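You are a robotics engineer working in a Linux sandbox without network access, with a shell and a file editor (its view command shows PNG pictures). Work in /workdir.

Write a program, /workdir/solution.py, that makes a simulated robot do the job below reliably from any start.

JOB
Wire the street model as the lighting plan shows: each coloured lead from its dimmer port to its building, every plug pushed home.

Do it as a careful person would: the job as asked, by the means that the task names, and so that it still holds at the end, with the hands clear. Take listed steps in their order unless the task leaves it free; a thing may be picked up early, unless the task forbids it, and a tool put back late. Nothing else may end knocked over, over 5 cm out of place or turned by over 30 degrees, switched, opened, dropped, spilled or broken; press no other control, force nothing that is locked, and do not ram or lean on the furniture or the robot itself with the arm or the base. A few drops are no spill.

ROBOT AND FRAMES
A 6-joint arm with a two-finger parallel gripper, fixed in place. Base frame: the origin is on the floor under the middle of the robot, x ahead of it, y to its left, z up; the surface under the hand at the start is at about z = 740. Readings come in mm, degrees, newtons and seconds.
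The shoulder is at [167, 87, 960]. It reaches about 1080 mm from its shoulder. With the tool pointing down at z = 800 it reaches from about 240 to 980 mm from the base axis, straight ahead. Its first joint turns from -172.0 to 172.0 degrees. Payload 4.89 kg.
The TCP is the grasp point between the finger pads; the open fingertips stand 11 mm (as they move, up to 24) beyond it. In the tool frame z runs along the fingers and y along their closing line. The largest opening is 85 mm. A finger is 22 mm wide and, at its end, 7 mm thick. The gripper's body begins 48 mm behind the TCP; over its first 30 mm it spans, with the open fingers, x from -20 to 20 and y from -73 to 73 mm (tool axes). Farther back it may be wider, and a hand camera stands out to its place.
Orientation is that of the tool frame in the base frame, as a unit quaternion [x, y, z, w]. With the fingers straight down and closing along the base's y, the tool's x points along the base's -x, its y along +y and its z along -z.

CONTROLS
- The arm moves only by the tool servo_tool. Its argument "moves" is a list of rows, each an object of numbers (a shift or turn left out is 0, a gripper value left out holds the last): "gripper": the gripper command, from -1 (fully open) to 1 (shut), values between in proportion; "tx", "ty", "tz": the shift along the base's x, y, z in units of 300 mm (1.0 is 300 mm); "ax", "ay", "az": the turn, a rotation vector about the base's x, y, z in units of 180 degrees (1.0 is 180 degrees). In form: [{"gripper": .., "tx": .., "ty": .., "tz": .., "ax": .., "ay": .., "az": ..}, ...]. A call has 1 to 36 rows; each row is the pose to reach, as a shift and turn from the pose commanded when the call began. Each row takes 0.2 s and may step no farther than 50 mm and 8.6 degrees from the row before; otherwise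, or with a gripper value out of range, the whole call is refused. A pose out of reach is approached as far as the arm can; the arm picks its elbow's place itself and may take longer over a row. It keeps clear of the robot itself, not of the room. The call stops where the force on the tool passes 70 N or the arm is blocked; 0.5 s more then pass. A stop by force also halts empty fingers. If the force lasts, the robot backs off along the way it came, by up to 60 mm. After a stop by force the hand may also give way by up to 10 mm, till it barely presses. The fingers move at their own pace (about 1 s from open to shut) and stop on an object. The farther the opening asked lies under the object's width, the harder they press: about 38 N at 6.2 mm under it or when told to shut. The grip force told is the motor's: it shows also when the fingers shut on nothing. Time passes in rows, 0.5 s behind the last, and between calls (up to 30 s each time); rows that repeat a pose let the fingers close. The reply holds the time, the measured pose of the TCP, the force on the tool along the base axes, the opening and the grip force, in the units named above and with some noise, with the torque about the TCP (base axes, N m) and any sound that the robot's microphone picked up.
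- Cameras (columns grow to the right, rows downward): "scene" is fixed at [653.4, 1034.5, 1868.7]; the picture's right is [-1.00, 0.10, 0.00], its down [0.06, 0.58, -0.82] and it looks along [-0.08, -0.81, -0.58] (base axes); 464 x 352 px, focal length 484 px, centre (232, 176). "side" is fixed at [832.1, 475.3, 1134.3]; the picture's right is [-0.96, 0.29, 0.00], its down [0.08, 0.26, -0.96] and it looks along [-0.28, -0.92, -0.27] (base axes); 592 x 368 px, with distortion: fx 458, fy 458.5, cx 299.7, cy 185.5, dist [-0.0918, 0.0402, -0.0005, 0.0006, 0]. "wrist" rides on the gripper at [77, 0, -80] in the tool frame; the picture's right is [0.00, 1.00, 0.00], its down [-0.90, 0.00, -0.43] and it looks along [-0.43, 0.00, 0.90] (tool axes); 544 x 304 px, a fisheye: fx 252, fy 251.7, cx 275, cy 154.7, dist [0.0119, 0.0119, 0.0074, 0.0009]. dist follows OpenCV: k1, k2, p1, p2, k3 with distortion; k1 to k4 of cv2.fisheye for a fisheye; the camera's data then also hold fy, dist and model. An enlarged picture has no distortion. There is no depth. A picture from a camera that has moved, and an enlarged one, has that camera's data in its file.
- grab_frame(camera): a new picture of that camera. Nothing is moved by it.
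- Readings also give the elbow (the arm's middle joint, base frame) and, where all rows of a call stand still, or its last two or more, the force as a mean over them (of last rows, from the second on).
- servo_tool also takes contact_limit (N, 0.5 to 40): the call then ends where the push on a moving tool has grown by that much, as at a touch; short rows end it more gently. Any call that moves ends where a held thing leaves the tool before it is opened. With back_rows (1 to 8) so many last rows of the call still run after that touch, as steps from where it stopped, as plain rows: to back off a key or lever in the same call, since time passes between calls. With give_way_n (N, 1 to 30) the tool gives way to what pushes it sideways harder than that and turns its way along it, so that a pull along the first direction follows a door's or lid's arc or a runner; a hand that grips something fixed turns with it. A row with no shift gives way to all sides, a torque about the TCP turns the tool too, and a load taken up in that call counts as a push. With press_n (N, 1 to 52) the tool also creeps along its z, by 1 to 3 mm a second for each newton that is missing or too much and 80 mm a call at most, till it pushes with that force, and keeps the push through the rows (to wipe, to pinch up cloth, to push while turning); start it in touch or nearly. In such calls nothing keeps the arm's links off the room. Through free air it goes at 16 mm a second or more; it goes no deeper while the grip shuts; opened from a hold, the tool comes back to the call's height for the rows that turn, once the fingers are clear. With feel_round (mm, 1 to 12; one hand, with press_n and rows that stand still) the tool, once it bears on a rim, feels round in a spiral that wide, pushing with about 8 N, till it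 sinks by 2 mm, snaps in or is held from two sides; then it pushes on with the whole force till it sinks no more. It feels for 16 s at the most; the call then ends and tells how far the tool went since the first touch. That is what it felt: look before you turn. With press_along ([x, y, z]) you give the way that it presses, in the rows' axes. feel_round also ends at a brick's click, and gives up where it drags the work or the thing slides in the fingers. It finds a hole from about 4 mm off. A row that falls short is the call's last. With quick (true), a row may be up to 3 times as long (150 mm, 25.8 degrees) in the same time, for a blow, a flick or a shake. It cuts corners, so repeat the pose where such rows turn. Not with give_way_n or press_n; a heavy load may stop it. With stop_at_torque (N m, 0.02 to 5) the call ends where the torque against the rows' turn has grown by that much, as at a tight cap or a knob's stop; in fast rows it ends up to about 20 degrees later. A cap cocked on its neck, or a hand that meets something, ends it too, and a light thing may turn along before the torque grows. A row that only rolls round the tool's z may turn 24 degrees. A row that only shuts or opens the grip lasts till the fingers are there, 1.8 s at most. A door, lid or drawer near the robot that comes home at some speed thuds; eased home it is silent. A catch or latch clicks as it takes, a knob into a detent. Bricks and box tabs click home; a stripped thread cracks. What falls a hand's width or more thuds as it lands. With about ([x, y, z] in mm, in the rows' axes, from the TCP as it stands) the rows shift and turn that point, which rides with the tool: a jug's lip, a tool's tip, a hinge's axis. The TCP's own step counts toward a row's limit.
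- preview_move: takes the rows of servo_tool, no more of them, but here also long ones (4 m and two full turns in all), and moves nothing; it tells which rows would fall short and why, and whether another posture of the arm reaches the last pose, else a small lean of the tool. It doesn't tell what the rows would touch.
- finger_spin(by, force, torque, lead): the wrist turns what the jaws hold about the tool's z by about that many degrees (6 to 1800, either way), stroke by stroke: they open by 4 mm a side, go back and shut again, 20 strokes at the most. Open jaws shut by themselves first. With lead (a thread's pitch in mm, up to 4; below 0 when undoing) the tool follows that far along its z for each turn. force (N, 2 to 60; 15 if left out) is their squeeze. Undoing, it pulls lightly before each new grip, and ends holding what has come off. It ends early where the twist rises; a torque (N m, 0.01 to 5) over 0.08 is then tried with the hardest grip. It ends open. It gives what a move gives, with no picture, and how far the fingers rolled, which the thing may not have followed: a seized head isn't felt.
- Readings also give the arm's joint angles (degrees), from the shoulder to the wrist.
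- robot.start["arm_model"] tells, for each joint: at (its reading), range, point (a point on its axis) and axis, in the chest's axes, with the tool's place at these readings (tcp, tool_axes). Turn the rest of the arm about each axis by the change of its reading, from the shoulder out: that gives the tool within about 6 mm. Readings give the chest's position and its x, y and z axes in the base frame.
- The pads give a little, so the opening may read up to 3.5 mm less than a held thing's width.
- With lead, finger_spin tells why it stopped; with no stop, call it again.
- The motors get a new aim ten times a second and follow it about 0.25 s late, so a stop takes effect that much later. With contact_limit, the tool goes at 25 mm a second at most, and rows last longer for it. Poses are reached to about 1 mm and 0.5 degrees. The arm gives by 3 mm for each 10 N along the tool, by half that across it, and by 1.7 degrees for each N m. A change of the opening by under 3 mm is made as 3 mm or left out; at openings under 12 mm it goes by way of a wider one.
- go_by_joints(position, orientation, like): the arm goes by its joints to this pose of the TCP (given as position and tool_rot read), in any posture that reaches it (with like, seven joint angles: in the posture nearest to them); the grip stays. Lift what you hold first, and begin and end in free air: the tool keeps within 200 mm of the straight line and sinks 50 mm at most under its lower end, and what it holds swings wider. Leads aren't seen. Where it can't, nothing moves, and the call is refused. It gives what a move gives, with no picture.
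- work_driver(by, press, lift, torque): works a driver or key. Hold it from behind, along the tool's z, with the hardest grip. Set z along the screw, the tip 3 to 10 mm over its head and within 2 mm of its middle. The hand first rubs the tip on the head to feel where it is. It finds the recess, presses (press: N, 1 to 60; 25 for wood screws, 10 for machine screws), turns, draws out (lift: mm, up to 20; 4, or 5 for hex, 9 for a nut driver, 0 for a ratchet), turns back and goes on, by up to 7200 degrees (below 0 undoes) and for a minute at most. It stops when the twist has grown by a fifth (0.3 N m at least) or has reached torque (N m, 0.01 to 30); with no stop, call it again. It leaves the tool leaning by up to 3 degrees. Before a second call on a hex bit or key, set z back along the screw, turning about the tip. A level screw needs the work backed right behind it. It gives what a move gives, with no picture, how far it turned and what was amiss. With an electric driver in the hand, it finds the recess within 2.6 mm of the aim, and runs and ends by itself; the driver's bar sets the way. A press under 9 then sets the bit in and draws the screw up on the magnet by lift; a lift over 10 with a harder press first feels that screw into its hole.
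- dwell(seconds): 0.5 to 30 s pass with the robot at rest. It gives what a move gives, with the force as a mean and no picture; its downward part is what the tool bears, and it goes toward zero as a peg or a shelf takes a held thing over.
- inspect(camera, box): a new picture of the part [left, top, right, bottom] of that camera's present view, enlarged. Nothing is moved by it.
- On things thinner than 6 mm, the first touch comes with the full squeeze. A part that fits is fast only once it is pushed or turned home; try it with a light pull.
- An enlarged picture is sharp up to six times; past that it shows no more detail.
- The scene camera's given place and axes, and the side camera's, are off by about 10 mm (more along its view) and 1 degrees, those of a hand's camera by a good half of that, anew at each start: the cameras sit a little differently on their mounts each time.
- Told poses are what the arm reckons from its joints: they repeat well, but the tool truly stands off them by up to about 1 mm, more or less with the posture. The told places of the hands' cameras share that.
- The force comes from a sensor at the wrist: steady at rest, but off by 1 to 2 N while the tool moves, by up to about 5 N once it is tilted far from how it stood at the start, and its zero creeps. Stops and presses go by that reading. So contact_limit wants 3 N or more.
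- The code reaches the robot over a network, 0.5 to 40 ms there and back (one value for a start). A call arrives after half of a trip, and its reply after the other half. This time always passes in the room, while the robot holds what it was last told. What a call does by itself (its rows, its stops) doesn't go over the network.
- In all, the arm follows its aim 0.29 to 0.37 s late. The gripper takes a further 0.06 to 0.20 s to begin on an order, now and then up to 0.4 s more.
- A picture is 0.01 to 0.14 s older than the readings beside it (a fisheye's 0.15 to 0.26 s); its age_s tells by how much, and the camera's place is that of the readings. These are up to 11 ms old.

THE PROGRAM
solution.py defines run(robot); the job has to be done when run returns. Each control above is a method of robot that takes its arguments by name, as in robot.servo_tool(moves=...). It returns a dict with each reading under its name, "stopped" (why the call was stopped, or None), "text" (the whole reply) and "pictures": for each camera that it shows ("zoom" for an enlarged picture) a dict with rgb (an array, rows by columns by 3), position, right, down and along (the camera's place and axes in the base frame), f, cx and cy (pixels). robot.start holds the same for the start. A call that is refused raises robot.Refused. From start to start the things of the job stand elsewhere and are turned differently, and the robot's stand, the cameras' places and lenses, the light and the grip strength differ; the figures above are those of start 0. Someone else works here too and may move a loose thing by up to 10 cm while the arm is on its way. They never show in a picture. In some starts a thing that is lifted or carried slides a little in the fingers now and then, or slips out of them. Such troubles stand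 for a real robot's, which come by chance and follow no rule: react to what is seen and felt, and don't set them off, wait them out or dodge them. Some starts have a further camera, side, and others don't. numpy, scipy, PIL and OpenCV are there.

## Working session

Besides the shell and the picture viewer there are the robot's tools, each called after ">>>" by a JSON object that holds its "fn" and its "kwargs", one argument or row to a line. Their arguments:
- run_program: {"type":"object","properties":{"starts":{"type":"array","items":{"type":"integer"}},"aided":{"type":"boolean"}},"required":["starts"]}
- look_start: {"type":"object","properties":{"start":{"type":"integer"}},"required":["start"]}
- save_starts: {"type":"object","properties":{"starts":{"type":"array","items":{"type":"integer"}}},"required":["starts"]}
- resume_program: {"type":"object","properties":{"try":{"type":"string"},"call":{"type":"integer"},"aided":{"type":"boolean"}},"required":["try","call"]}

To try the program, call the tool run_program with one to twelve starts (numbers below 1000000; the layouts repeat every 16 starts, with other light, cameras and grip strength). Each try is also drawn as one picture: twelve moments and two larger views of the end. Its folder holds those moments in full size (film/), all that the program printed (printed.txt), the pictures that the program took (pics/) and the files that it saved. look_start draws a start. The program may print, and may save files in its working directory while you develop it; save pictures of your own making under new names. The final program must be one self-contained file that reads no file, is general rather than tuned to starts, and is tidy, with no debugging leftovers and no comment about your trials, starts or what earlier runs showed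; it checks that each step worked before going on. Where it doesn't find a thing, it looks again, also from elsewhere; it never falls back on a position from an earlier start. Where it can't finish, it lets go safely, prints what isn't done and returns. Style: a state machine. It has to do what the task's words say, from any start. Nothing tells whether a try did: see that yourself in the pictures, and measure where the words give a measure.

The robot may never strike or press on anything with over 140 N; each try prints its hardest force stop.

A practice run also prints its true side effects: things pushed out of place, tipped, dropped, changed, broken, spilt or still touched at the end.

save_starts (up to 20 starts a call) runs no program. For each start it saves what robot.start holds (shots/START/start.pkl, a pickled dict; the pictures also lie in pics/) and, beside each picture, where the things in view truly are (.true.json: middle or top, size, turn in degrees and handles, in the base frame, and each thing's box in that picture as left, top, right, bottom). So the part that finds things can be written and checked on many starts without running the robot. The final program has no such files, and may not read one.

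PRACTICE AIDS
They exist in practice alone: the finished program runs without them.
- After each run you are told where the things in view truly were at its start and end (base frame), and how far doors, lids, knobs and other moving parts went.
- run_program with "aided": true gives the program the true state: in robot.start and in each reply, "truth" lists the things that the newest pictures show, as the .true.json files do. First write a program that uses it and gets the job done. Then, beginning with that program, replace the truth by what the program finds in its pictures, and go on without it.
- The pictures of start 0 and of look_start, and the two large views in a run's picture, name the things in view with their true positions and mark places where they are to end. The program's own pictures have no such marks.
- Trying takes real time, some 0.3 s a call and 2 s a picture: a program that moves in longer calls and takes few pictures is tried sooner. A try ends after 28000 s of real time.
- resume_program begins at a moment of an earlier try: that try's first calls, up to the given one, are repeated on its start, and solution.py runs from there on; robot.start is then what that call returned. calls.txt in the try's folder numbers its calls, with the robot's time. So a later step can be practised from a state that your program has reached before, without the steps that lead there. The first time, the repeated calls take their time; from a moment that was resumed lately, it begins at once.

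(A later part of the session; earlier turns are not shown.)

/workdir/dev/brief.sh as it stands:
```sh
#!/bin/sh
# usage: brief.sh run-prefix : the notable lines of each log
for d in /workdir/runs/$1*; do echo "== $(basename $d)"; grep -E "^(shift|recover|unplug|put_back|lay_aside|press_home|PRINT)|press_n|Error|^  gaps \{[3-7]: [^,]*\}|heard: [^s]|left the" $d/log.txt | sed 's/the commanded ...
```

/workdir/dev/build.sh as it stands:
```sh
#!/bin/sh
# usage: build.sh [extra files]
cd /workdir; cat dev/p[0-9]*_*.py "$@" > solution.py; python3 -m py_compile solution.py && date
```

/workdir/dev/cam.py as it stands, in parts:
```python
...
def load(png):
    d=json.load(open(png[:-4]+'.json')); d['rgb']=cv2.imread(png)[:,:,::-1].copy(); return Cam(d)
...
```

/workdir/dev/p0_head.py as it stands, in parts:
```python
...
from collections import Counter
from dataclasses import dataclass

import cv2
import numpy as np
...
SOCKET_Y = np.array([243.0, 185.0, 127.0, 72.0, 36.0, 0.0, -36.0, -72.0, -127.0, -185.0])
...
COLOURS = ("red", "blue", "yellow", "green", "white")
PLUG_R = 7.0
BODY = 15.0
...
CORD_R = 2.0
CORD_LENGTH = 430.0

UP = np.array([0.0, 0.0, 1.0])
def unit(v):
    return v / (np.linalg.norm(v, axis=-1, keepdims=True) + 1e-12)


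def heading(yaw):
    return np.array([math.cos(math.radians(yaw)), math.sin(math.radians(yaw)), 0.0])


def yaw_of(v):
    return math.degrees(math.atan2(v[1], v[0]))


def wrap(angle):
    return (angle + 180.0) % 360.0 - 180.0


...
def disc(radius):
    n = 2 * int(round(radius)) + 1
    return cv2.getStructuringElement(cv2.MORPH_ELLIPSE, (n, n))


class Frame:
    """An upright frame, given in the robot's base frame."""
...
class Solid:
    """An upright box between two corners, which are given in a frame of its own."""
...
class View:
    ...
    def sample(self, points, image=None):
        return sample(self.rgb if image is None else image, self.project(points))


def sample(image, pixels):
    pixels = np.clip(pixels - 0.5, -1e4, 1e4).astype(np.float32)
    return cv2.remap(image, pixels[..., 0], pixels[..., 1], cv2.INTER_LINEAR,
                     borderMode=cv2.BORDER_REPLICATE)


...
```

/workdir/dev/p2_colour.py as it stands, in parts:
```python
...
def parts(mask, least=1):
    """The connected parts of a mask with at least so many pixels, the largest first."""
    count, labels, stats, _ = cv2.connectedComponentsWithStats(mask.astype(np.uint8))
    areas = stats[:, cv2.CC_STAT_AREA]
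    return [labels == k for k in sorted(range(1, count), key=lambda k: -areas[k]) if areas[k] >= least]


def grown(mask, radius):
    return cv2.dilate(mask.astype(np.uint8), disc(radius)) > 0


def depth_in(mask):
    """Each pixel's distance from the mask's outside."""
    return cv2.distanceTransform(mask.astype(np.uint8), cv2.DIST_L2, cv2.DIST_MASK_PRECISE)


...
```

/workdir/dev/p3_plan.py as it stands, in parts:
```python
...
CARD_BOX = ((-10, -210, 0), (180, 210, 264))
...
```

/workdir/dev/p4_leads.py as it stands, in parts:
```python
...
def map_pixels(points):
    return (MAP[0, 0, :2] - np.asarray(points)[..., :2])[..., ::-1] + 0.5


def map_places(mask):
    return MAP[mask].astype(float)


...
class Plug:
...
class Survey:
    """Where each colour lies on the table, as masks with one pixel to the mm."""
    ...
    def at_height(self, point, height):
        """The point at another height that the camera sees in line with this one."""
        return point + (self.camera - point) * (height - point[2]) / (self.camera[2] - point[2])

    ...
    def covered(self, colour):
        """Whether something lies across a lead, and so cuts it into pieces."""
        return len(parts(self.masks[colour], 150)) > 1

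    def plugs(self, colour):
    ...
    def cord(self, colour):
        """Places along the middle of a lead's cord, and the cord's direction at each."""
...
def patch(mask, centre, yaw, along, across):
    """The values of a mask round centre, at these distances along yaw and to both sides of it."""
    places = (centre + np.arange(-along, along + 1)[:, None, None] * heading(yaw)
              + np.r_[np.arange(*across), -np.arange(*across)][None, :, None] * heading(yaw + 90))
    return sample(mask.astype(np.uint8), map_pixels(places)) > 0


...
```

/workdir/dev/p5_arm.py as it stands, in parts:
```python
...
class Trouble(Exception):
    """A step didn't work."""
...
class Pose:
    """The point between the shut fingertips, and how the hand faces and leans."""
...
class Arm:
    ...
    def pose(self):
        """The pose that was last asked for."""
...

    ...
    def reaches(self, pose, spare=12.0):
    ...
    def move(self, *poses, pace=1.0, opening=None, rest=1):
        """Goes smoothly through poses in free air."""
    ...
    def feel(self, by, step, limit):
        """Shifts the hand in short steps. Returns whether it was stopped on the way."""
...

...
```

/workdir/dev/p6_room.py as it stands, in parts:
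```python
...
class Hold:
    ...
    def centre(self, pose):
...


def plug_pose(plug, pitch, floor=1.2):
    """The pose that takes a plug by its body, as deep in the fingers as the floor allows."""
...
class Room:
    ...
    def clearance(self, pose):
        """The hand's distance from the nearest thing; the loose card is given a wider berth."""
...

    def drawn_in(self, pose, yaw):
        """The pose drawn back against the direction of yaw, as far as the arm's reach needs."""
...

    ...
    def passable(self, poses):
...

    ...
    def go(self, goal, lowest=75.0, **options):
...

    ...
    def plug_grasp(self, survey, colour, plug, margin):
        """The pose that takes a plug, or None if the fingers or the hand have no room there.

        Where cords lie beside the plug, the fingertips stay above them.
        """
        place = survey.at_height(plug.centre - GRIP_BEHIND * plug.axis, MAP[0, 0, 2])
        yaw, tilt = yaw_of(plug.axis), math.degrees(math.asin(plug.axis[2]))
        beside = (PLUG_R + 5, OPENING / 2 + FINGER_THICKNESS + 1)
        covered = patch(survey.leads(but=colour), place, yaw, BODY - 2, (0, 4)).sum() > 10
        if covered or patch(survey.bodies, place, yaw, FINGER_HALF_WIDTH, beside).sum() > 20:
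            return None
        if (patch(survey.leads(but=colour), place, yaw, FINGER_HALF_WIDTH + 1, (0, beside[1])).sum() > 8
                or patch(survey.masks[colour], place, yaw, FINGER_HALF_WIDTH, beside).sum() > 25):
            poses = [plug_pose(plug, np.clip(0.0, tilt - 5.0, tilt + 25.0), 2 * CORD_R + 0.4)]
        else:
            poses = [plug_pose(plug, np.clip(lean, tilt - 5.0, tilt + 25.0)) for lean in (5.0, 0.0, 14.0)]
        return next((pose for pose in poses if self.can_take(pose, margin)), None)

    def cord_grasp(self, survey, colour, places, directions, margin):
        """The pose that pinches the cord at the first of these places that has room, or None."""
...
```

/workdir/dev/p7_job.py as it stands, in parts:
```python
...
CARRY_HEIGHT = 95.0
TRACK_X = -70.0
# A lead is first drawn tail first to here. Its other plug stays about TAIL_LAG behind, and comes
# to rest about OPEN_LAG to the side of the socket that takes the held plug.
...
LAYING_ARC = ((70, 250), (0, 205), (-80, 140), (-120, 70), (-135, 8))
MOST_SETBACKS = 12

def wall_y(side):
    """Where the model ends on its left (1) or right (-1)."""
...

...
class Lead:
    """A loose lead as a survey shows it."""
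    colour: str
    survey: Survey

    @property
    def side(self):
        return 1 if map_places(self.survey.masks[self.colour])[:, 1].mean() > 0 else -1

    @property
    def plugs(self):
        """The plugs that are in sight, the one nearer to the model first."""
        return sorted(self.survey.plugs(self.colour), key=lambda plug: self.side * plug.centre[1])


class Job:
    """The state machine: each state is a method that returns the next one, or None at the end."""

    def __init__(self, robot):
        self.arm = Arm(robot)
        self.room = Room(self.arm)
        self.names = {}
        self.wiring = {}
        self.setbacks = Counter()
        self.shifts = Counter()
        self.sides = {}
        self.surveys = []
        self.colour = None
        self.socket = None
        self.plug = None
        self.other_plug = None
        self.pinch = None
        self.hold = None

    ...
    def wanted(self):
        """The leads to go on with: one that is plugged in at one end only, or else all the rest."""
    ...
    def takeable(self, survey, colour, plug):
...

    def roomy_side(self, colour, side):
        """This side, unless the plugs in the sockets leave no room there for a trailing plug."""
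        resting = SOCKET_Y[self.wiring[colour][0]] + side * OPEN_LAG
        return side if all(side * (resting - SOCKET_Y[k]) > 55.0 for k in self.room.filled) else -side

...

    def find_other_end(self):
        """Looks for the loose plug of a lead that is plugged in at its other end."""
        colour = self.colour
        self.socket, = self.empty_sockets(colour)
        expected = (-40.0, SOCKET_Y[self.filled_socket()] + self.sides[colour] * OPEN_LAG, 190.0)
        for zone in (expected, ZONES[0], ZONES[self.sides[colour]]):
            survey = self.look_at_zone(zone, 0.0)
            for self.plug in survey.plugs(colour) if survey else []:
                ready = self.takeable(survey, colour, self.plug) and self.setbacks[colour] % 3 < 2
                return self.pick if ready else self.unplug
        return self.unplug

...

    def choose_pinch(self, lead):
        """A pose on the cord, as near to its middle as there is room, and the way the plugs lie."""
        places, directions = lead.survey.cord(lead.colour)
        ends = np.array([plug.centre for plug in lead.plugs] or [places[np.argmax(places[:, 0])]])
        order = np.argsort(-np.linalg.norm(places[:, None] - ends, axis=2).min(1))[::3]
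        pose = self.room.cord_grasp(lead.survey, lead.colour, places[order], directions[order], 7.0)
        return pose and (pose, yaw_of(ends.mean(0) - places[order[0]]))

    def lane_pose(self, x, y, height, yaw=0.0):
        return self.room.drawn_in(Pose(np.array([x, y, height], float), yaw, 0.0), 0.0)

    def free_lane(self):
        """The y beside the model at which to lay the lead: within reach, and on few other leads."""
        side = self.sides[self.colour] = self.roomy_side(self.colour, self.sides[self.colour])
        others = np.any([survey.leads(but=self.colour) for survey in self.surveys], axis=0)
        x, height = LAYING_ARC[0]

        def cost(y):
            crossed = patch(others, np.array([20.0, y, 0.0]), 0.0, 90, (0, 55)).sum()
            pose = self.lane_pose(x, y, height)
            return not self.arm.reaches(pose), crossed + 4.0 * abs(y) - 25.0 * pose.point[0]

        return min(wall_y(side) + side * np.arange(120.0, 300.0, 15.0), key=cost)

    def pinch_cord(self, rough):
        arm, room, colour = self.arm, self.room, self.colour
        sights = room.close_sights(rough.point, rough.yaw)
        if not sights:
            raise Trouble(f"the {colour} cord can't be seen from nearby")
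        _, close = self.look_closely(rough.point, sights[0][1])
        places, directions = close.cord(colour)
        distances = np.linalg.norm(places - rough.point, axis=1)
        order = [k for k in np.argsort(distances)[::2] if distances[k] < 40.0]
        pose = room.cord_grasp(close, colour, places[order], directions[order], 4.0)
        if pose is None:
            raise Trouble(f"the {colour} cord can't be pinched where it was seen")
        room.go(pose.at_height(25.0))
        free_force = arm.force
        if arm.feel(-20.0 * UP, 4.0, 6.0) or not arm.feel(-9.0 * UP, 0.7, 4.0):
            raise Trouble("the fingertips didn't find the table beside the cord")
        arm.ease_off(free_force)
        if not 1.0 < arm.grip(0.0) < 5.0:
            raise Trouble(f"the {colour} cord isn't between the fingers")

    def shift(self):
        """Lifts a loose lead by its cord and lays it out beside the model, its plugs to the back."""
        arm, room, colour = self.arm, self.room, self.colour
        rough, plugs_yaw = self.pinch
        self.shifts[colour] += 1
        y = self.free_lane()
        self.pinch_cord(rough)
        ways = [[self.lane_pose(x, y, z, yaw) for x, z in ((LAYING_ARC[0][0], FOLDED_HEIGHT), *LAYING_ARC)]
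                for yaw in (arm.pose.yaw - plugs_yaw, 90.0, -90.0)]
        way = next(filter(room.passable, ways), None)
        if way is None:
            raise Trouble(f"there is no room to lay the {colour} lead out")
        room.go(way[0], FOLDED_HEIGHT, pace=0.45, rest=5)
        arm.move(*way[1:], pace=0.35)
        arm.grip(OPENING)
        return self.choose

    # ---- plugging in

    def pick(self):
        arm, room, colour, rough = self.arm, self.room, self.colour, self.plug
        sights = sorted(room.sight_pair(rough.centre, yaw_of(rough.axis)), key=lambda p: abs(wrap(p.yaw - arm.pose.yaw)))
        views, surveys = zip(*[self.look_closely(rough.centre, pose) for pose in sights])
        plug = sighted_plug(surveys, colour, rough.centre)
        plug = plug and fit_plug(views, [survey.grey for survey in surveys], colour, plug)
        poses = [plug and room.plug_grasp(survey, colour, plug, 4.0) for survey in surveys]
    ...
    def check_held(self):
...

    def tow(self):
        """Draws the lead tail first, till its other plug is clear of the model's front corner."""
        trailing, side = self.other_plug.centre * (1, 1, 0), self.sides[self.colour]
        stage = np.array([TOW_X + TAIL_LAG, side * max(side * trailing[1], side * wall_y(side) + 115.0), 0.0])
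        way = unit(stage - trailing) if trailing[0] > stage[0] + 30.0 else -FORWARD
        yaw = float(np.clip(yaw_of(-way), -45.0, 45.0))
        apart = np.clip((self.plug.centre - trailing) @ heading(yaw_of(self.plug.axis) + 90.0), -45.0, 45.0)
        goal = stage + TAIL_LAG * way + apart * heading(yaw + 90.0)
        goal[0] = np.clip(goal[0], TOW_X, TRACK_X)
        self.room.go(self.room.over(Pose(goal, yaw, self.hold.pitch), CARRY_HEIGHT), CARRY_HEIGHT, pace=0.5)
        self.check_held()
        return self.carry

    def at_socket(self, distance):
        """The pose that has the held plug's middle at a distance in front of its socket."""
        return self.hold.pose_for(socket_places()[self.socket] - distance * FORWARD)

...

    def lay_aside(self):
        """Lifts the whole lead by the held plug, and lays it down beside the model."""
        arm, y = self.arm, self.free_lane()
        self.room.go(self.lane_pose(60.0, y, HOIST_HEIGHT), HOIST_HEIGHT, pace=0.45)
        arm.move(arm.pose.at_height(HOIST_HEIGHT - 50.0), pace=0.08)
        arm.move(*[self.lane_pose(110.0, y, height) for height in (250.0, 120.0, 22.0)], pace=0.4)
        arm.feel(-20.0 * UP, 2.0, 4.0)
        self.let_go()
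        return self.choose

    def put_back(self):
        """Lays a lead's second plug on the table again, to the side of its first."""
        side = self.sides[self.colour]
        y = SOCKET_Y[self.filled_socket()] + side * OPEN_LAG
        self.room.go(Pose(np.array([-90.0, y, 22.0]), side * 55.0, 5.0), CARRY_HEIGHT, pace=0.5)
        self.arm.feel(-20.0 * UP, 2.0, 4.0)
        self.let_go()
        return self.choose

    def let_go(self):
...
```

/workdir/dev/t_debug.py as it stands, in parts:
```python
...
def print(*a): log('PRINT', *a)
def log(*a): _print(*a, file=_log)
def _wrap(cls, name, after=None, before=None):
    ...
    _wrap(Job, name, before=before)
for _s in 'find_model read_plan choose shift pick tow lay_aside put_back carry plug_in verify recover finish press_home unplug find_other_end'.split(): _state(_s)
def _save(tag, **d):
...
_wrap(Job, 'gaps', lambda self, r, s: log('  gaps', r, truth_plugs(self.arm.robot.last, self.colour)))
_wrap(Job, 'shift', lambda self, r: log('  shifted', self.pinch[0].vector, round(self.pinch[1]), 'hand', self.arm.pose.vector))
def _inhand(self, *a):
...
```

View /workdir/v/a.png

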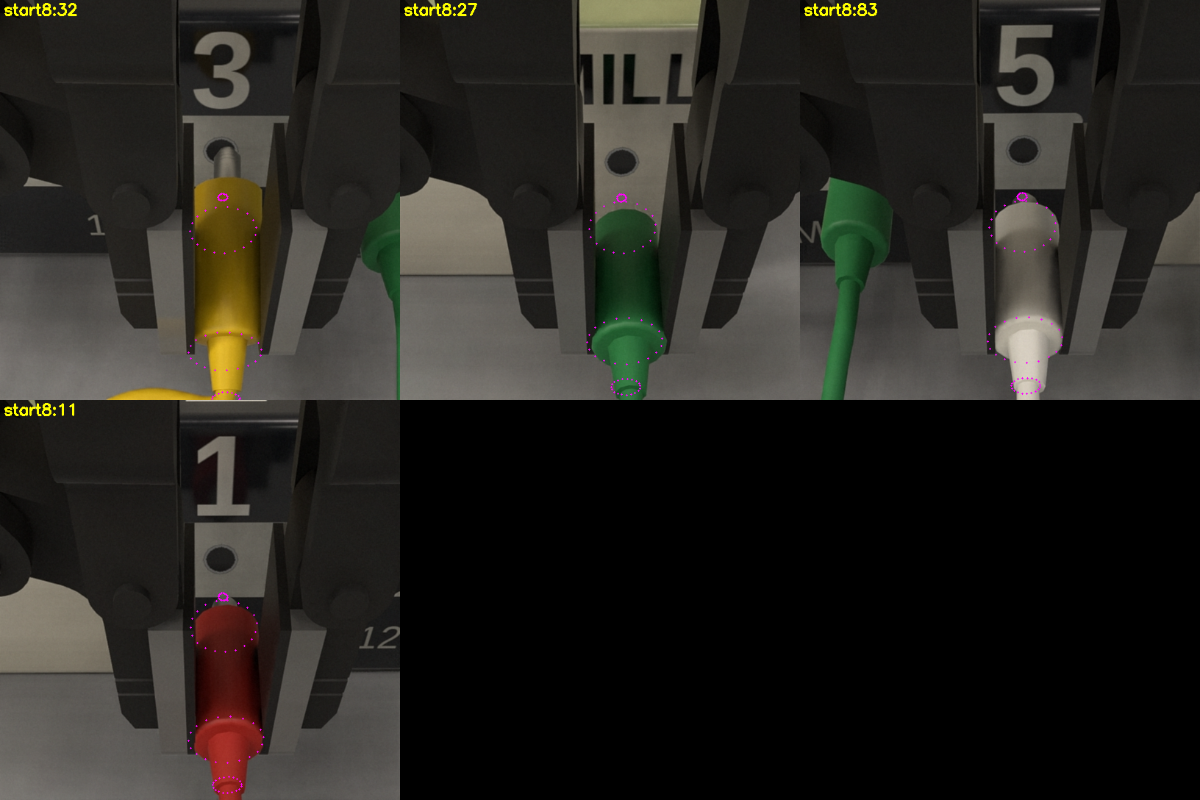

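```bash
cd /workdir && cp dev/p7_job.py dev/old_p7_cordhoist.txt && python3 - <<'E'
import re
p='dev/p7_job.py'; s=open(p).read()
def between(a,b,new):
    global s
    i=s.index(a); j=s.index(b,i); s=s[:i]+new+s[j:]

between("# A lead is first drawn tail first","MOST_SETBACKS = 12",'''# A lead's loose plug has to be this far forward, or it would catch on the model's corner.
CLEAR_X = -15.0
# From up to FARTHEST_X, a lead is towed there by its held plug, which has to go TAIL_LAG farther.
FARTHEST_X = 110.0
TAIL_LAG = 85.0
TOW_X = -120.0
# The loose plug comes to rest about this far to the side of the port that takes the other.
OPEN_LAG = 300.0
DRAG_HEIGHT = 25.0
# The way that lays a hanging lead down straight, as (distance along the table, height).
LAYING_ARC = ((0, 470), (0, 425), (70, 385), (170, 300), (260, 170), (310, 25))
''')

between("    @property\n    def side(self):","class Job:",'''    @property
    def middle(self):
        return map_places(self.survey.masks[self.colour]).mean(0)

    @property
    def side(self):
        return 1 if self.middle[1] > 0 else -1

    @cached_property
    def plugs(self):
        """The plugs that are in sight, the one nearer to the model first."""
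        return sorted(self.survey.plugs(self.colour), key=lambda plug: self.side * plug.centre[1])


''')

between("    def roomy_side(self","    def find_other_end",'''    def room_to_rest(self, colour, side, sockets):
        """How far beyond these sockets a lead from this side leaves its loose plug."""
        resting = SOCKET_Y[self.wiring[colour][0]] + side * OPEN_LAG
        return min((side * (resting - SOCKET_Y[k]) for k in sockets), default=OPEN_LAG)

    def hindrance(self, lead, leads):
        """How much it would disturb or crowd the other leads to take this one first."""
        others = [other for other in leads if other is not lead]
        crossed = sum(0 < other.middle[1] / lead.middle[1] < 1 for other in others)
        room = min((self.room_to_rest(other.colour, other.side, self.wiring[lead.colour]) for other in others),
                   default=OPEN_LAG)
        return 1.5 * lead.survey.covered(lead.colour) + crossed + np.interp(room, (20, 45, 75), (4, 0.7, 0))

    def plan_step(self, wanted):
        """Settles which lead comes next, and returns the state that begins on it, or None."""
        leads = [Lead(c, max(self.surveys, key=lambda survey: survey.masks[c].sum())) for c in wanted]
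        leads = [lead for lead in leads if lead.survey.masks[lead.colour].sum() > 1000]
        self.sides.update({lead.colour: lead.side for lead in leads})
        for lead in sorted(leads, key=lambda lead: self.hindrance(lead, leads)):
            colour, plugs = lead.colour, lead.plugs
            self.colour, self.socket = colour, self.wiring[colour][0]
            free = [plug for plug in plugs if self.takeable(lead.survey, colour, plug)]
            ready = (len(plugs) == 2 and free and free[0] is plugs[0] and plugs[1].centre[0] < FARTHEST_X
                     and self.setbacks[colour] % 3 < 2)
            if not ready and self.drags[colour] <= self.setbacks[colour] + 2 * (not free):
                self.pinch = self.choose_pinch(lead)
                if self.pinch:
                    self.lead = lead
                    return self.drag
            if free:
                self.plug = free[self.setbacks[colour] // 3 % len(free)]
                self.other_plug = next((plug for plug in plugs if plug is not self.plug), self.plug)
                return self.pick
        return None

''')

between("    def choose_pinch(self","    def pinch_cord(self",'''    def choose_pinch(self, lead):
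        """A pose on the cord, as near to its middle as there is room, or None."""
        places, directions = lead.survey.cord(lead.colour)
        order = np.argsort(-np.linalg.norm(places[:, None] - lead.ends, axis=2).min(1))[::3]
        return self.room.cord_grasp(lead.survey, lead.colour, places[order], directions[order], 7.0)

    def drag_way(self, lead, start):
        """The way from a pinch that trails a lead's plugs to a free place off the model's corner."""
        others = grown(lead.survey.leads(but=lead.colour), 22)
        length = min(np.linalg.norm(lead.ends - start.point, axis=1).max(), 240.0)
        options = []
        for y in wall_y(lead.side) + lead.side * np.arange(40.0, 360.0, 20.0):
            goal = np.array([min(CLEAR_X - length, start.point[0] - 30.0), y, DRAG_HEIGHT])
            way, ends = trail(start.at_height(DRAG_HEIGHT), goal, lead.ends)
            inner = ends[np.argmin(lead.side * ends[:, 1])]
            cost = (abs(y - start.point[1]) / 100.0 + max(0.0, ends[:, 0].max() - CLEAR_X) / 40.0
                    + max(0.0, 70.0 - lead.side * (inner[1] - wall_y(lead.side))) / 25.0
                    + sample(others.astype(np.uint8), map_pixels(ends[None])).sum()
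                    + 3.0 * (not self.arm.reaches(Pose(inner, 0.0, 0.0), 30.0)))
            options.append((cost, way))
        return next((way for _, way in sorted(options, key=lambda option: option[0])
                     if self.room.passable([start, *way])), None)

''')

between("    def shift(self):","    # ---- plugging in",'''    def drag(self):
        """Draws a loose lead forward by its cord, so that its plugs come free."""
        arm = self.arm
        self.drags[self.colour] += 1
        self.pinch_cord(self.pinch)
        way = self.drag_way(self.lead, arm.pose)
        if way is None:
            raise Trouble(f"there is no room to drag the {self.colour} lead")
        arm.move(*way, way[-1].at_height(8.0), pace=0.4)
        self.let_go()
        return self.choose

''')

between("    def tow(self):","    def at_socket",'''    def tow(self):
        """Draws the lead tail first, till its other plug is clear of the model's front corner."""
        trailing, side = self.other_plug.centre * (1, 1, 0), self.sides[self.colour]
        if trailing[0] < CLEAR_X + 10.0:
            return self.carry
        stage = np.array([TOW_X + TAIL_LAG, side * max(side * trailing[1], side * wall_y(side) + 115.0), 0.0])
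        way = unit(stage - trailing)
        yaw = float(np.clip(yaw_of(-way), -45.0, 45.0))
        apart = np.clip((self.plug.centre - trailing) @ heading(yaw_of(self.plug.axis) + 90.0), -45.0, 45.0)
        goal = stage + TAIL_LAG * way + apart * heading(yaw + 90.0) + CARRY_HEIGHT * UP
        goal[0] = np.clip(goal[0], TOW_X, TRACK_X)
        self.room.go(self.room.drawn_in(Pose(goal, yaw, self.hold.pitch), side * 90.0), CARRY_HEIGHT, pace=0.5)
        self.check_held()
        return self.carry

''')

between("    def lay_aside(self):","    def put_back",'''    def lay_aside(self):
        """Lifts the whole lead by the held plug, and lays it down straight beside the model."""
        arm, room, colour = self.arm, self.room, self.colour
        sides = sorted((1, -1), key=lambda side: -self.room_to_rest(colour, side, room.filled))
        ways = ([Pose(np.array([x - 0.1 * along, wall_y(side) + side * (out - along), z]), -side * 90.0, 0.0)
                 for along, z in LAYING_ARC] for side in sides for out in (260, 230) for x in (-30, -55))
        way = next(filter(room.passable, ways), None)
        if way is None:
            raise Trouble(f"there is no room to lay the {colour} lead aside")
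        room.go(way[0], way[0].point[2], pace=0.45, rest=5)
        arm.move(way[1], pace=0.1)
        arm.move(*way[2:], pace=0.35)
        arm.feel(-23.0 * UP, 2.0, 4.0)
        self.let_go()
        self.sides.pop(colour)
        return self.choose

''')
s=s.replace("self.shifts = Counter()","self.drags = Counter()").replace("        self.pinch = None\n","        self.lead = None\n        self.pinch = None\n")
s=s.replace('''        return sorted(self.survey.plugs(self.colour), key=lambda plug: self.side * plug.centre[1])

''','''        return sorted(self.survey.plugs(self.colour), key=lambda plug: self.side * plug.centre[1])

    @property
    def ends(self):
        """Where the plugs lie, or else the rearmost place at which the lead is seen."""
        places = map_places(self.survey.masks[self.colour])
        return np.array([plug.centre for plug in self.plugs] or [places[np.argmax(places[:, 0])]])


def trail(start, goal, ends):
    """The poses of a straight drag, turning with the lead, and where its trailing ends then lie."""
    way, lengths = [], np.linalg.norm(ends - start.point, axis=1, keepdims=True)
    first_yaw = yaw_of(ends.mean(0) - start.point)
    for point in np.linspace(start.point, goal, 12):
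        ends = point + (ends - point) * np.minimum(1.0, lengths / np.linalg.norm(ends - point, axis=1)[:, None])
        turned = np.clip(wrap(yaw_of(ends.mean(0) - point) - first_yaw), -50.0, 50.0)
        way.append(Pose(point, start.yaw + turned, 0.0))
    return way, ends

''')
open(p,'w').write(s)

p='dev/p0_head.py'; s=open(p).read()
s=s.replace("from dataclasses import dataclass\n","from dataclasses import dataclass\nfrom functools import cached_property\n").replace("CORD_LENGTH = 430.0\n","")
open(p,'w').write(s)

p='dev/p4_leads.py'; s=open(p).read()
s=s.replace('''        return len(parts(self.masks[colour], 150)) > 1
''','''        mask = self.masks[colour]
        pieces = np.any([np.zeros_like(mask), *parts(mask, 100)], axis=0)
        bridged = pieces | (grown(self.leads(but=colour), 2) & grown(pieces, 14))
        return len(parts(bridged, 100)) < len(parts(pieces))
''')
open(p,'w').write(s)

p='dev/p6_room.py'; s=open(p).read()
s=s.replace('''        covered = patch(survey.leads(but=colour), place, yaw, BODY - 2, (0, 4)).sum() > 10
''','''        own = np.split(patch(survey.masks[colour], place, yaw, BODY, (PLUG_R + 3, PLUG_R + 7)), 2, axis=1)
        covered = (patch(survey.leads(but=colour), place, yaw, BODY - 2, (0, 4)).sum() > 10
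                   or min(side.sum() for side in own) > 8)
''')
open(p,'w').write(s)

p='dev/t_debug.py'; s=open(p).read()
s=s.replace("choose shift pick","choose drag pick")
s=s.replace("""_wrap(Job, 'shift', lambda self, r: log('  shifted', self.pinch[0].vector, round(self.pinch[1]), 'hand', self.arm.pose.vector))""","""_wrap(Job, 'drag', lambda self, r: log('  dragged', self.pinch.vector, 'hand', self.arm.pose.vector))""")
open(p,'w').write(s)
E
sed -i 's/\^(shift|/^(drag |/' dev/brief.sh
cat > dev/x_plan.py <<'E'
import sys; sys.path.insert(0,'dev'); from lib import *
import time
class Fake:
    Refused=KeyError
    def __init__(s): s.start=pickle.load(open('shots/0/start.pkl','rb'))
for s in map(int,sys.argv[1:]):
    o,yw,co,cy,SS=pickle.load(open(f'v/lay{s}.pkl','rb')); t=time.time()
    job=Job(Fake()); job.arm.frame=Frame(o,yw); room=job.room
    room.card=Solid(*CARD_BOX,Frame(co,cy))
    job.wiring={c:(3+k,b) for k,(c,b) in enumerate(zip(COLOURS,(1,8,0,9,2)))}
    for m,b,cam,seen in SS:
        S=Survey.__new__(Survey); S.masks,S.bodies,S.camera,S.seen=m,b,cam,seen; job.surveys.append(S)
    line=' cov:'+''.join(c[0] for c in COLOURS if any(S.covered(c) for S in job.surveys))
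    while job.wanted():
        st=job.plan_step(job.wanted())
        if not st: line+=f' STUCK {job.wanted()}'; break
        c=job.colour; line+=f' {c}:{st.__name__}'
        if st==job.drag:
            w=job.drag_way(job.lead,job.pinch)
            line+=f'{job.pinch.point[:2].round().astype(int)}->{w and w[-1].point[:2].round().astype(int)}'
        for k in job.wiring[c]: room.filled[k]=c
        for S in job.surveys:
            S.masks[c][:]=False
            for o in COLOURS: S.masks[o]=cv2.morphologyEx(S.masks[o].astype(np.uint8),cv2.MORPH_CLOSE,disc(5))>0
            S.bodies = np.any([grown(depth_in(mask) > 5.0, 5) for mask in S.masks.values()], axis=0)
    lanes=[(side,out,x) for side in (1,-1) for out in (260,230) for x in (-30,-55) if room.passable([Pose(np.array([x - 0.1 * along, wall_y(side) + side * (out - along), z]), -side * 90.0, 0.0) for along, z in LAYING_ARC])]
    print(s,line,f'({time.time()-t:.0f}s)','lanes',[l for l in lanes if l[0]>0][:1],[l for l in lanes if l[0]<0][:1],flush=True)
E
dev/build.sh dev/t_debug.py; python3 dev/x_plan.py 0 1 2 5 6 7 8 9 10 11 12 13 14 15
```

```text
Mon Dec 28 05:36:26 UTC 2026
0  cov:g blue:drag[ -8 316]->[-181  392] green:drag[  6 345]->[-241  352] yellow:drag[ -70 -216]->[-240 -295] red:pick white:pick (2s) lanes [(1, 230, -55)] [(-1, 260, -55)]
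1  cov: blue:drag[-150  280]->[-238  452] green:drag[-99 429]->[-243  432] yellow:drag[-141 -125]->[-219 -415] white:pick red:drag[  32 -500]->[-234 -495] (2s) lanes [] [(-1, 260, -55)]
2  cov: blue:drag[-115  417]->[-239  432] green:drag[ 10 432]->[-243  432] yellow:drag[ -44 -283]->[-241 -355] red:pick white:pick (2s) lanes [] [(-1, 260, -55)]
5  cov: blue:drag[-94 279]->[-242  452] green:drag[-11 404]->[-242  412] yellow:drag[ -87 -229]->[-243 -295] red:drag[  27 -368]->[-242 -295] white:drag[ -80 -500]->[-240 -295] (2s) lanes [(1, 230, -55)] [(-1, 260, -55)]
6  cov:w blue:drag[-76 288]->[-238  412] green:pick yellow:drag[ -85 -293]->[-243 -315] red:pick white:drag[ -28 -378]->[-240 -375] (2s) lanes [] [(-1, 230, -55)]
7  cov:b red:drag[ -11 -396]->[-242 -395] green:drag[-51 325]->[-242  332] blue:drag[ 19 359]->[-245  372] yellow:drag[ -61 -217]->[-241 -355] white:drag[ -98 -531]->[-240 -535] (2s) lanes [] [(-1, 260, -55)]
8  cov:r blue:drag[-121  364]->[-239  432] green:drag[  3 399]->[-246  392] yellow:drag[  82 -304]->[-146 -315] red:drag[  17 -282]->[-242 -275] white:pick (2s) lanes [] [(-1, 260, -55)]
9  cov:y blue:drag[ -7 298]->[-241  392] green:drag[-104  421]->[-242  412] red:pick yellow:drag[-111 -286]->[-238 -335] white:drag[ -18 -420]->[-241 -415] (2s) lanes [] [(-1, 260, -55)]
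10  cov: red:drag[  65 -350]->[-232 -435] blue:drag[-150  314]->[-232  432] green:drag[-88 396]->[-243  392] yellow:drag[-146 -349]->[-239 -355] white:drag[ -50 -543]->[-240 -475] (2s) lanes [] [(-1, 260, -55)]
11  cov: blue:drag[-102  263]->[-240  432] green:drag[-53 490]->[-242  492] yellow:drag[-113 -273]->[-238 -275] red:drag[ -10 -338]->[-241 -295] white:pick (2s) lanes [(1, 230, -55)] [(-1, 260, -55)]
12  cov:w blue:drag[-50 305]->[-241  392] green:pick yellow:drag[-111 -206]->[-240 -375] red:drag[  43 -359]->[-244 -355] white:drag[  14 -469]->[-241 -475] (2s) lanes [] [(-1, 260, -55)]
13  cov:byw red:drag[  25 -313]->[-233 -315] green:pick blue:drag[-47 411]->[-239  412] yellow:drag[ -29 -419]->[-224 -375] white:pick (2s) lanes [] [(-1, 260, -55)]
14  cov:y blue:drag[-150  328]->[-237  472] green:drag[-22 398]->[-241  392] yellow:drag[-103 -360]->[-239 -315] red:pick white:drag[ -58 -424]->[-241 -295] (2s) lanes [(1, 230, -55)] [(-1, 260, -55)]
15  cov: blue:drag[-148  402]->[-238  432] green:pick yellow:drag[-107 -336]->[-247 -355] red:pick white:pick (2s) lanes [] []
```

```bash
cd /workdir && python3 - <<'E'
p='dev/p7_job.py'; s=open(p).read()
def between(a,b,new):
    global s
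    i=s.index(a); j=s.index(b,i); s=s[:i]+new+s[j:]
between("    def drag_way(self","    def pinch_cord(self",'''    def drag_way(self, lead, start):
        """The way from a pinch that trails a lead's plugs to a free place off the model's corner."""
        others = grown(lead.survey.leads(but=lead.colour), 22).astype(np.uint8)
        length = min(np.linalg.norm(lead.ends - start.point, axis=1).max(), 240.0)
        options = []
        for farther, out in itertools.product((0.0, 30.0), np.arange(-60.0, 360.0, 20.0)):
            goal = np.array([min(CLEAR_X - length, start.point[0] - 30.0) - farther,
                             wall_y(lead.side) + lead.side * out, DRAG_HEIGHT])
            way, ends = trail(start.at_height(DRAG_HEIGHT), goal, lead.ends)
            inner = ends[np.argmin(lead.side * ends[:, 1])]
            grasp = plug_pose(Plug(inner * (1, 1, 0) + PLUG_R * UP, unit((inner - goal) * (1, 1, 0))), 5.0)
            pushed = max(0.0, unit(goal - start.point) @ unit(lead.ends.mean(0) - start.point) + 0.5)
            cost = (np.linalg.norm(goal - start.point) / 100.0 + 3.0 * pushed + farther / 100.0
                    + max(0.0, ends[:, 0].max() - CLEAR_X) / 40.0
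                    + max(0.0, 25.0 - self.room.clearance(grasp)) / 8.0
                    + 0.7 * sample(others, map_pixels(ends[None])).sum()
                    + 3.0 * (not self.arm.reaches(grasp, 30.0)))
            options.append((cost, way))
        return next((way for _, way in sorted(options, key=lambda option: option[0])
                     if self.room.passable([start, *way])), None)

''')
s=s.replace("for side in sides for out in (260, 230) for x in (-30, -55))","for out in (260, 230, 200, 170) for side in sides for x in (-30, -55, -80))")
open(p,'w').write(s)
p='dev/p4_leads.py'; s=open(p).read()
s=s.replace('''        pieces = np.any([np.zeros_like(mask), *parts(mask, 100)], axis=0)
        bridged = pieces | (grown(self.leads(but=colour), 2) & grown(pieces, 14))
        return len(parts(bridged, 100)) < len(parts(pieces))
''','''        bridged = mask | (grown(self.leads(but=colour), 2) & grown(mask, 14))
        return sum((part & mask).any() for part in parts(bridged)) < len(parts(mask))
''')
open(p,'w').write(s)
E
sed -i 's/for out in (260,230) for x in (-30,-55)/for out in (260,230,200,170) for x in (-30,-55,-80)/' dev/x_plan.py
dev/build.sh dev/t_debug.py; python3 dev/x_plan.py 0 1 2 5 6 7 8 9 10 11 12 13 14 15
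```

```text
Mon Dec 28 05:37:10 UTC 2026
0  cov:g blue:drag[ -8 316]->[-181  392] green:drag[  6 345]->[-241  372] yellow:drag[ -70 -216]->[-270 -255] red:pick white:pick (2s) lanes [(1, 260, -80)] [(-1, 260, -55)]
1  cov: blue:drag[-150  280]->[-268  272] green:drag[-99 429]->[-243  432] yellow:drag[-141 -125]->[-249 -155] white:pick red:drag[  32 -500]->[-234 -495] (2s) lanes [] [(-1, 260, -55)]
2  cov: blue:drag[-115  417]->[-239  412] green:drag[ 10 432]->[-243  432] yellow:drag[ -44 -283]->[-241 -335] red:pick white:pick (2s) lanes [] [(-1, 260, -55)]
5  cov: blue:drag[-94 279]->[-242  392] green:drag[-11 404]->[-242  412] yellow:drag[ -87 -229]->[-243 -295] red:drag[  27 -368]->[-242 -295] white:drag[ -80 -500]->[-240 -295] (3s) lanes [(1, 260, -80)] [(-1, 260, -55)]
6  cov:w blue:drag[-76 288]->[-238  392] green:pick yellow:drag[ -85 -293]->[-243 -315] red:pick white:drag[ -28 -378]->[-240 -375] (2s) lanes [(1, 170, -80)] [(-1, 260, -80)]
7  cov:b red:drag[ -11 -396]->[-242 -415] green:drag[-51 325]->[-242  332] blue:drag[ 19 359]->[-245  372] yellow:drag[ -61 -217]->[-241 -335] white:drag[ -98 -531]->[-240 -535] (3s) lanes [] [(-1, 260, -55)]
8  cov:rg blue:drag[-121  364]->[-239  392] green:drag[  3 399]->[-246  392] yellow:drag[  82 -304]->[-146 -315] red:drag[  17 -282]->[-242 -275] white:pick (2s) lanes [] [(-1, 260, -55)]
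9  cov:y blue:drag[ -7 298]->[-241  392] green:drag[-104  421]->[-242  432] red:pick yellow:drag[-111 -286]->[-238 -335] white:drag[ -18 -420]->[-241 -415] (2s) lanes [] [(-1, 260, -55)]
10  cov: red:drag[  65 -350]->[-232 -435] blue:drag[-150  314]->[-232  392] green:drag[-88 396]->[-243  392] yellow:drag[-146 -349]->[-239 -355] white:drag[ -50 -543]->[-240 -475] (3s) lanes [] [(-1, 260, -55)]
11  cov: blue:drag[-102  263]->[-240  392] green:drag[-53 490]->[-242  492] yellow:drag[-113 -273]->[-268 -255] red:drag[ -10 -338]->[-241 -295] white:pick (3s) lanes [(1, 260, -80)] [(-1, 260, -55)]
12  cov:w blue:drag[-50 305]->[-241  392] green:pick yellow:drag[-111 -206]->[-240 -335] red:drag[  43 -359]->[-244 -355] white:drag[  14 -469]->[-241 -475] (2s) lanes [] [(-1, 260, -55)]
13  cov:byw red:drag[  25 -313]->[-233 -295] green:pick blue:drag[-47 411]->[-239  412] yellow:drag[ -29 -419]->[-224 -375] white:pick (2s) lanes [(1, 200, -55)] [(-1, 260, -55)]
14  cov:y blue:drag[-150  328]->[-237  392] green:drag[-22 398]->[-241  412] yellow:drag[-103 -360]->[-239 -315] red:pick white:drag[ -58 -424]->[-241 -295] (3s) lanes [(1, 260, -80)] [(-1, 260, -55)]
15  cov:ry blue:drag[-148  402]->[-238  392] green:pick yellow:drag[-107 -336]->[-247 -335] red:pick white:pick (2s) lanes [] [(-1, 200, -80)]
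```

>>> {"fn": "run_program", "kwargs": {
  "starts": [0,1,3,4,7,8],
  "aided": true
}}

```text
start 0: the program ran to its end; ended at 592 s after 323 calls; force stops 0; side effects: none; picture: runs/021_start0/film.png
truly, at the start (base frame, mm): red model lead middle [199.0, -564.0, 743.0]; red plug middle [282.0, -662.0, 747.0], turned -149.0 degrees; red plug middle [245.0, -685.0, 747.0], turned -149.0 degrees; blue model lead middle [748.0, -223.0, 744.0]; blue plug middle [803.0, -291.0, 747.0], turned -105.0 degrees; blue plug middle [791.0, -334.0, 747.0], turned -105.0 degrees; yellow model lead middle [328.0, -574.0, 743.0]; yellow plug middle [404.0, -681.0, 747.0], turned -158.0 degrees; yellow plug middle [363.0, -697.0, 747.0], turned -158.0 degrees; green model lead middle [804.0, -213.0, 743.0]; green plug middle [911.0, -285.0, 747.0], turned -134.0 degrees; green plug middle [881.0, -317.0, 747.0], turned -134.0 degrees; white model lead middle [64.0, -735.0, 743.0]; white plug middle [189.0, -768.0, 747.0], turned -115.0 degrees; white plug middle [170.0, -808.0, 747.0], turned -115.0 degrees
truly, at the end (base frame, mm): red model lead middle [477.0, -217.0, 755.0]; red plug middle [528.0, -327.0, 778.0], turned -135.0 degrees; red plug middle [608.0, -247.0, 778.0], turned -135.0 degrees; blue model lead middle [503.0, -221.0, 744.0]; blue plug middle [488.0, -328.0, 747.0], turned -133.0 degrees; blue plug middle [629.0, -210.0, 747.0], turned -15.0 degrees; yellow model lead middle [333.0, -318.0, 745.0]; yellow plug middle [313.0, -477.0, 747.0], turned 21.0 degrees; yellow plug middle [481.0, -361.0, 747.0], turned 49.0 degrees; green model lead middle [332.0, -374.0, 756.0]; green plug middle [346.0, -509.0, 778.0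], turned -135.0 degrees; green plug middle [452.0, -404.0, 778.0], turned -135.0 degrees; white model lead middle [423.0, -290.0, 761.0]; white plug middle [426.0, -429.0, 778.0], turned -135.0 degrees; white plug middle [567.0, -288.0, 778.0], turned -135.0 degrees; lighting plan middle [718.0, -621.0, 872.0], turned -143.0 degrees
filled 6 {'blue': 13, 'yellow': 13} cpu 35

start 1: the program ran to its end; ended at 676 s after 367 calls; force stops 0; side effects: none; picture: runs/021_start1/film.png
truly, at the start (base frame, mm): red model lead middle [387.0, -775.0, 746.0]; red plug middle [516.0, -775.0, 747.0], turned -104.0 degrees; red plug middle [506.0, -818.0, 747.0], turned -104.0 degrees; blue model lead middle [798.0, -137.0, 743.0]; blue plug middle [916.0, -188.0, 747.0], turned -124.0 degrees; blue plug middle [892.0, -225.0, 747.0], turned -124.0 degrees; yellow model lead middle [430.0, -451.0, 743.0]; yellow plug middle [480.0, -570.0, 747.0], turned -167.0 degrees; yellow plug middle [437.0, -580.0, 747.0], turned -167.0 degrees; green model lead middle [936.0, -76.0, 743.0]; green plug middle [1049.0, -139.0, 747.0], turned -129.0 degrees; green plug middle [1021.0, -173.0, 747.0], turned -129.0 degrees; white model lead middle [303.0, -596.0, 743.0]; white plug middle [360.0, -712.0, 747.0], turned -164.0 degrees; white plug middle [318.0, -724.0, 747.0], turned -164.0 degrees
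truly, at the end (base frame, mm): red model lead middle [629.0, -211.0, 756.0]; red plug middle [669.0, -327.0, 778.0], turned -135.0 degrees; red plug middle [749.0, -247.0, 777.0], turned -135.0 degrees; blue model lead middle [510.0, -343.0, 758.0]; blue plug middle [529.0, -468.0, 778.0], turned -135.0 degrees; blue plug middle [644.0, -353.0, 778.0], turned -135.0 degrees; yellow model lead middle [641.0, -230.0, 758.0]; yellow plug middle [619.0, -378.0, 777.0], turned -135.0 degrees; yellow plug middle [790.0, -206.0, 778.0], turned -135.0 degrees; green model lead middle [475.0, -366.0, 758.0]; green plug middle [488.0, -508.0, 778.0], turned -137.0 degrees; green plug middle [593.0, -403.0, 778.0], turned -135.0 degrees; white model lead middle [567.0, -294.0, 759.0]; white plug middle [568.0, -429.0, 778.0], turned -135.0 degrees; white plug middle [708.0, -288.0, 778.0], turned -135.0 degrees; lighting plan middle [864.0, -605.0, 872.0], turned -152.0 degrees
filled 10 {} cpu 35

start 3: the program ran to its end; ended at 669 s after 371 calls; force stops 0; side effects: none; picture: runs/021_start3/film.png
truly, at the start (base frame, mm): red model lead middle [428.0, -800.0, 745.0]; red plug middle [553.0, -834.0, 747.0], turned -120.0 degrees; blue model lead middle [831.0, -221.0, 744.0]; blue plug middle [903.0, -327.0, 747.0], turned -156.0 degrees; blue plug middle [863.0, -347.0, 747.0], turned -155.0 degrees; yellow model lead middle [378.0, -608.0, 743.0]; yellow plug middle [442.0, -721.0, 747.0], turned -164.0 degrees; yellow plug middle [400.0, -733.0, 747.0], turned -164.0 degrees; green model lead middle [789.0, -190.0, 744.0]; green plug middle [919.0, -188.0, 747.0], turned -100.0 degrees; green plug middle [910.0, -233.0, 747.0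], turned -98.0 degrees; white model lead middle [308.0, -790.0, 743.0]; white plug middle [372.0, -902.0, 747.0], turned -160.0 degrees; white plug middle [330.0, -917.0, 747.0], turned -160.0 degrees
truly, at the end (base frame, mm): red model lead middle [562.0, -278.0, 754.0]; red plug middle [599.0, -398.0, 778.0], turned -135.0 degrees; red plug middle [678.0, -318.0, 778.0], turned -135.0 degrees; blue model lead middle [557.0, -226.0, 741.0]; blue plug middle [722.0, -160.0, 747.0], turned -79.0 degrees; blue plug middle [546.0, -391.0, 751.0], turned -167.0 degrees; yellow model lead middle [551.0, -298.0, 763.0]; yellow plug middle [548.0, -449.0, 778.0], turned -135.0 degrees; yellow plug middle [720.0, -277.0, 778.0], turned -135.0 degrees; green model lead middle [562.0, -251.0, 751.0]; green plug middle [503.0, -443.0, 747.0], turned -16.0 degrees; green plug middle [727.0, -140.0, 748.0], turned 125.0 degrees; white model lead middle [502.0, -356.0, 760.0]; white plug middle [497.0, -499.0, 778.0], turned -135.0 degrees; white plug middle [638.0, -359.0, 778.0], turned -135.0 degrees; lighting plan middle [778.0, -697.0, 872.0], turned -124.0 degrees
filled 6 {'blue': 13, 'green': 13} cpu 40

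start 4: the program ran to its end; ended at 712 s after 399 calls; force stops 0; side effects: none; picture: runs/021_start4/film.png
truly, at the start (base frame, mm): red model lead middle [269.0, -737.0, 744.0]; red plug middle [391.0, -775.0, 747.0], turned -121.0 degrees; red plug middle [372.0, -817.0, 747.0], turned -121.0 degrees; blue model lead middle [750.0, -72.0, 743.0]; blue plug middle [794.0, -193.0, 747.0], turned -170.0 degrees; blue plug middle [750.0, -201.0, 747.0], turned -170.0 degrees; yellow model lead middle [241.0, -515.0, 743.0]; yellow plug middle [338.0, -601.0, 747.0], turned -141.0 degrees; yellow plug middle [304.0, -628.0, 747.0], turned -141.0 degrees; green model lead middle [736.0, -199.0, 744.0]; green plug middle [848.0, -241.0, 747.0], turned -106.0 degrees; green plug middle [836.0, -284.0, 747.0], turned -106.0 degrees; white model lead middle [282.0, -724.0, 745.0]; white plug middle [316.0, -850.0, 747.0], turned -164.0 degrees; white plug middle [259.0, -851.0, 747.0], turned 174.0 degrees
truly, at the end (base frame, mm): red model lead middle [484.0, -229.0, 757.0]; red plug middle [528.0, -327.0, 778.0], turned -135.0 degrees; red plug middle [607.0, -247.0, 778.0], turned -133.0 degrees; blue model lead middle [370.0, -335.0, 757.0]; blue plug middle [388.0, -467.0, 778.0], turned -137.0 degrees; blue plug middle [502.0, -353.0, 778.0], turned -135.0 degrees; yellow model lead middle [500.0, -230.0, 756.0]; yellow plug middle [477.0, -378.0, 778.0], turned -136.0 degrees; yellow plug middle [648.0, -206.0, 777.0], turned -133.0 degrees; green model lead middle [326.0, -382.0, 758.0]; green plug middle [347.0, -508.0, 778.0], turned -138.0 degrees; green plug middle [452.0, -403.0, 778.0], turned -135.0 degrees; white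 model lead middle [485.0, -285.0, 775.0]; white plug middle [567.0, -288.0, 778.0], turned 45.0 degrees; white plug middle [426.0, -428.0, 778.0], turned -138.0 degrees; lighting plan middle [729.0, -569.0, 872.0], turned -150.0 degrees
filled 10 {'white': 1} cpu 39

start 7: the program ran to its end; ended at 707 s after 394 calls; force stops 0; side effects: none; picture: runs/021_start7/film.png
truly, at the start (base frame, mm): red model lead middle [418.0, -718.0, 743.0]; red plug middle [531.0, -776.0, 747.0], turned -122.0 degrees; red plug middle [508.0, -813.0, 747.0], turned -122.0 degrees; blue model lead middle [954.0, -222.0, 743.0]; blue plug middle [1000.0, -335.0, 747.0], turned -160.0 degrees; yellow model lead middle [481.0, -579.0, 743.0]; yellow plug middle [560.0, -685.0, 747.0], turned -166.0 degrees; yellow plug middle [517.0, -696.0, 747.0], turned -166.0 degrees; green model lead middle [904.0, -167.0, 744.0]; green plug middle [1021.0, -199.0, 747.0], turned -101.0 degrees; green plug middle [1013.0, -243.0, 747.0], turned -101.0 degrees; white model lead middle [274.0, -725.0, 743.0]; white plug middle [401.0, -751.0, 747.0], turned -111.0 degrees; white plug middle [385.0, -792.0, 747.0], turned -111.0 degrees
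truly, at the end (base frame, mm): red model lead middle [628.0, -208.0, 754.0]; red plug middle [670.0, -327.0, 778.0], turned -135.0 degrees; red plug middle [749.0, -247.0, 778.0], turned -135.0 degrees; blue model lead middle [510.0, -338.0, 757.0]; blue plug middle [529.0, -468.0, 778.0], turned -136.0 degrees; blue plug middle [644.0, -352.0, 777.0], turned -134.0 degrees; yellow model lead middle [636.0, -225.0, 771.0]; yellow plug middle [619.0, -378.0, 778.0], turned -135.0 degrees; yellow plug middle [790.0, -206.0, 778.0], turned -135.0 degrees; green model lead middle [503.0, -362.0, 762.0]; green plug middle [488.0, -509.0, 778.0], turned -136.0 degrees; green plug middle [593.0, -403.0, 778.0], turned -135.0 degrees; white model lead middle [567.0, -288.0, 761.0]; white plug middle [568.0, -429.0, 778.0], turned -135.0 degrees; white plug middle [708.0, -288.0, 778.0], turned -135.0 degrees; lighting plan middle [871.0, -590.0, 872.0], turned -120.0 degrees
filled 10 {} cpu 38

start 8: the program ran to its end; ended at 701 s after 397 calls; force stops 0; side effects: none; picture: runs/021_start8/film.png
truly, at the start (base frame, mm): red model lead middle [450.0, -719.0, 743.0]; red plug middle [528.0, -822.0, 747.0], turned -152.0 degrees; red plug middle [489.0, -843.0, 747.0], turned -153.0 degrees; blue model lead middle [811.0, -161.0, 743.0]; blue plug middle [894.0, -259.0, 747.0], turned -150.0 degrees; blue plug middle [856.0, -281.0, 747.0], turned -150.0 degrees; yellow model lead middle [479.0, -669.0, 744.0]; yellow plug middle [566.0, -697.0, 747.0], turned -147.0 degrees; green model lead middle [907.0, -233.0, 743.0]; green plug middle [969.0, -331.0, 747.0], turned -136.0 degrees; green plug middle [937.0, -361.0, 747.0],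 turned -136.0 degrees; white model lead middle [199.0, -659.0, 743.0]; white plug middle [295.0, -746.0, 747.0], turned -142.0 degrees; white plug middle [260.0, -773.0, 747.0], turned -142.0 degrees
truly, at the end (base frame, mm): red model lead middle [573.0, -313.0, 765.0]; red plug middle [634.0, -362.0, 778.0], turned -135.0 degrees; red plug middle [714.0, -283.0, 778.0], turned -134.0 degrees; blue model lead middle [492.0, -366.0, 763.0]; blue plug middle [494.0, -503.0, 778.0], turned -136.0 degrees; blue plug middle [609.0, -388.0, 778.0], turned -135.0 degrees; yellow model lead middle [609.0, -304.0, 765.0]; yellow plug middle [583.0, -413.0, 778.0], turned -135.0 degrees; yellow plug middle [754.0, -241.0, 778.0], turned -134.0 degrees; green model lead middle [484.0, -396.0, 765.0]; green plug middle [453.0, -544.0, 778.0], turned -136.0 degrees; green plug middle [558.0, -439.0, 778.0], turned -135.0 degrees; white model lead middle [524.0, -325.0, 759.0]; white plug middle [532.0, -464.0, 778.0], turned -135.0 degrees; white plug middle [673.0, -323.0, 778.0], turned -135.0 degrees; lighting plan middle [854.0, -651.0, 872.0], turned -125.0 degrees
filled 10 {'yellow': 1} cpu 39
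```

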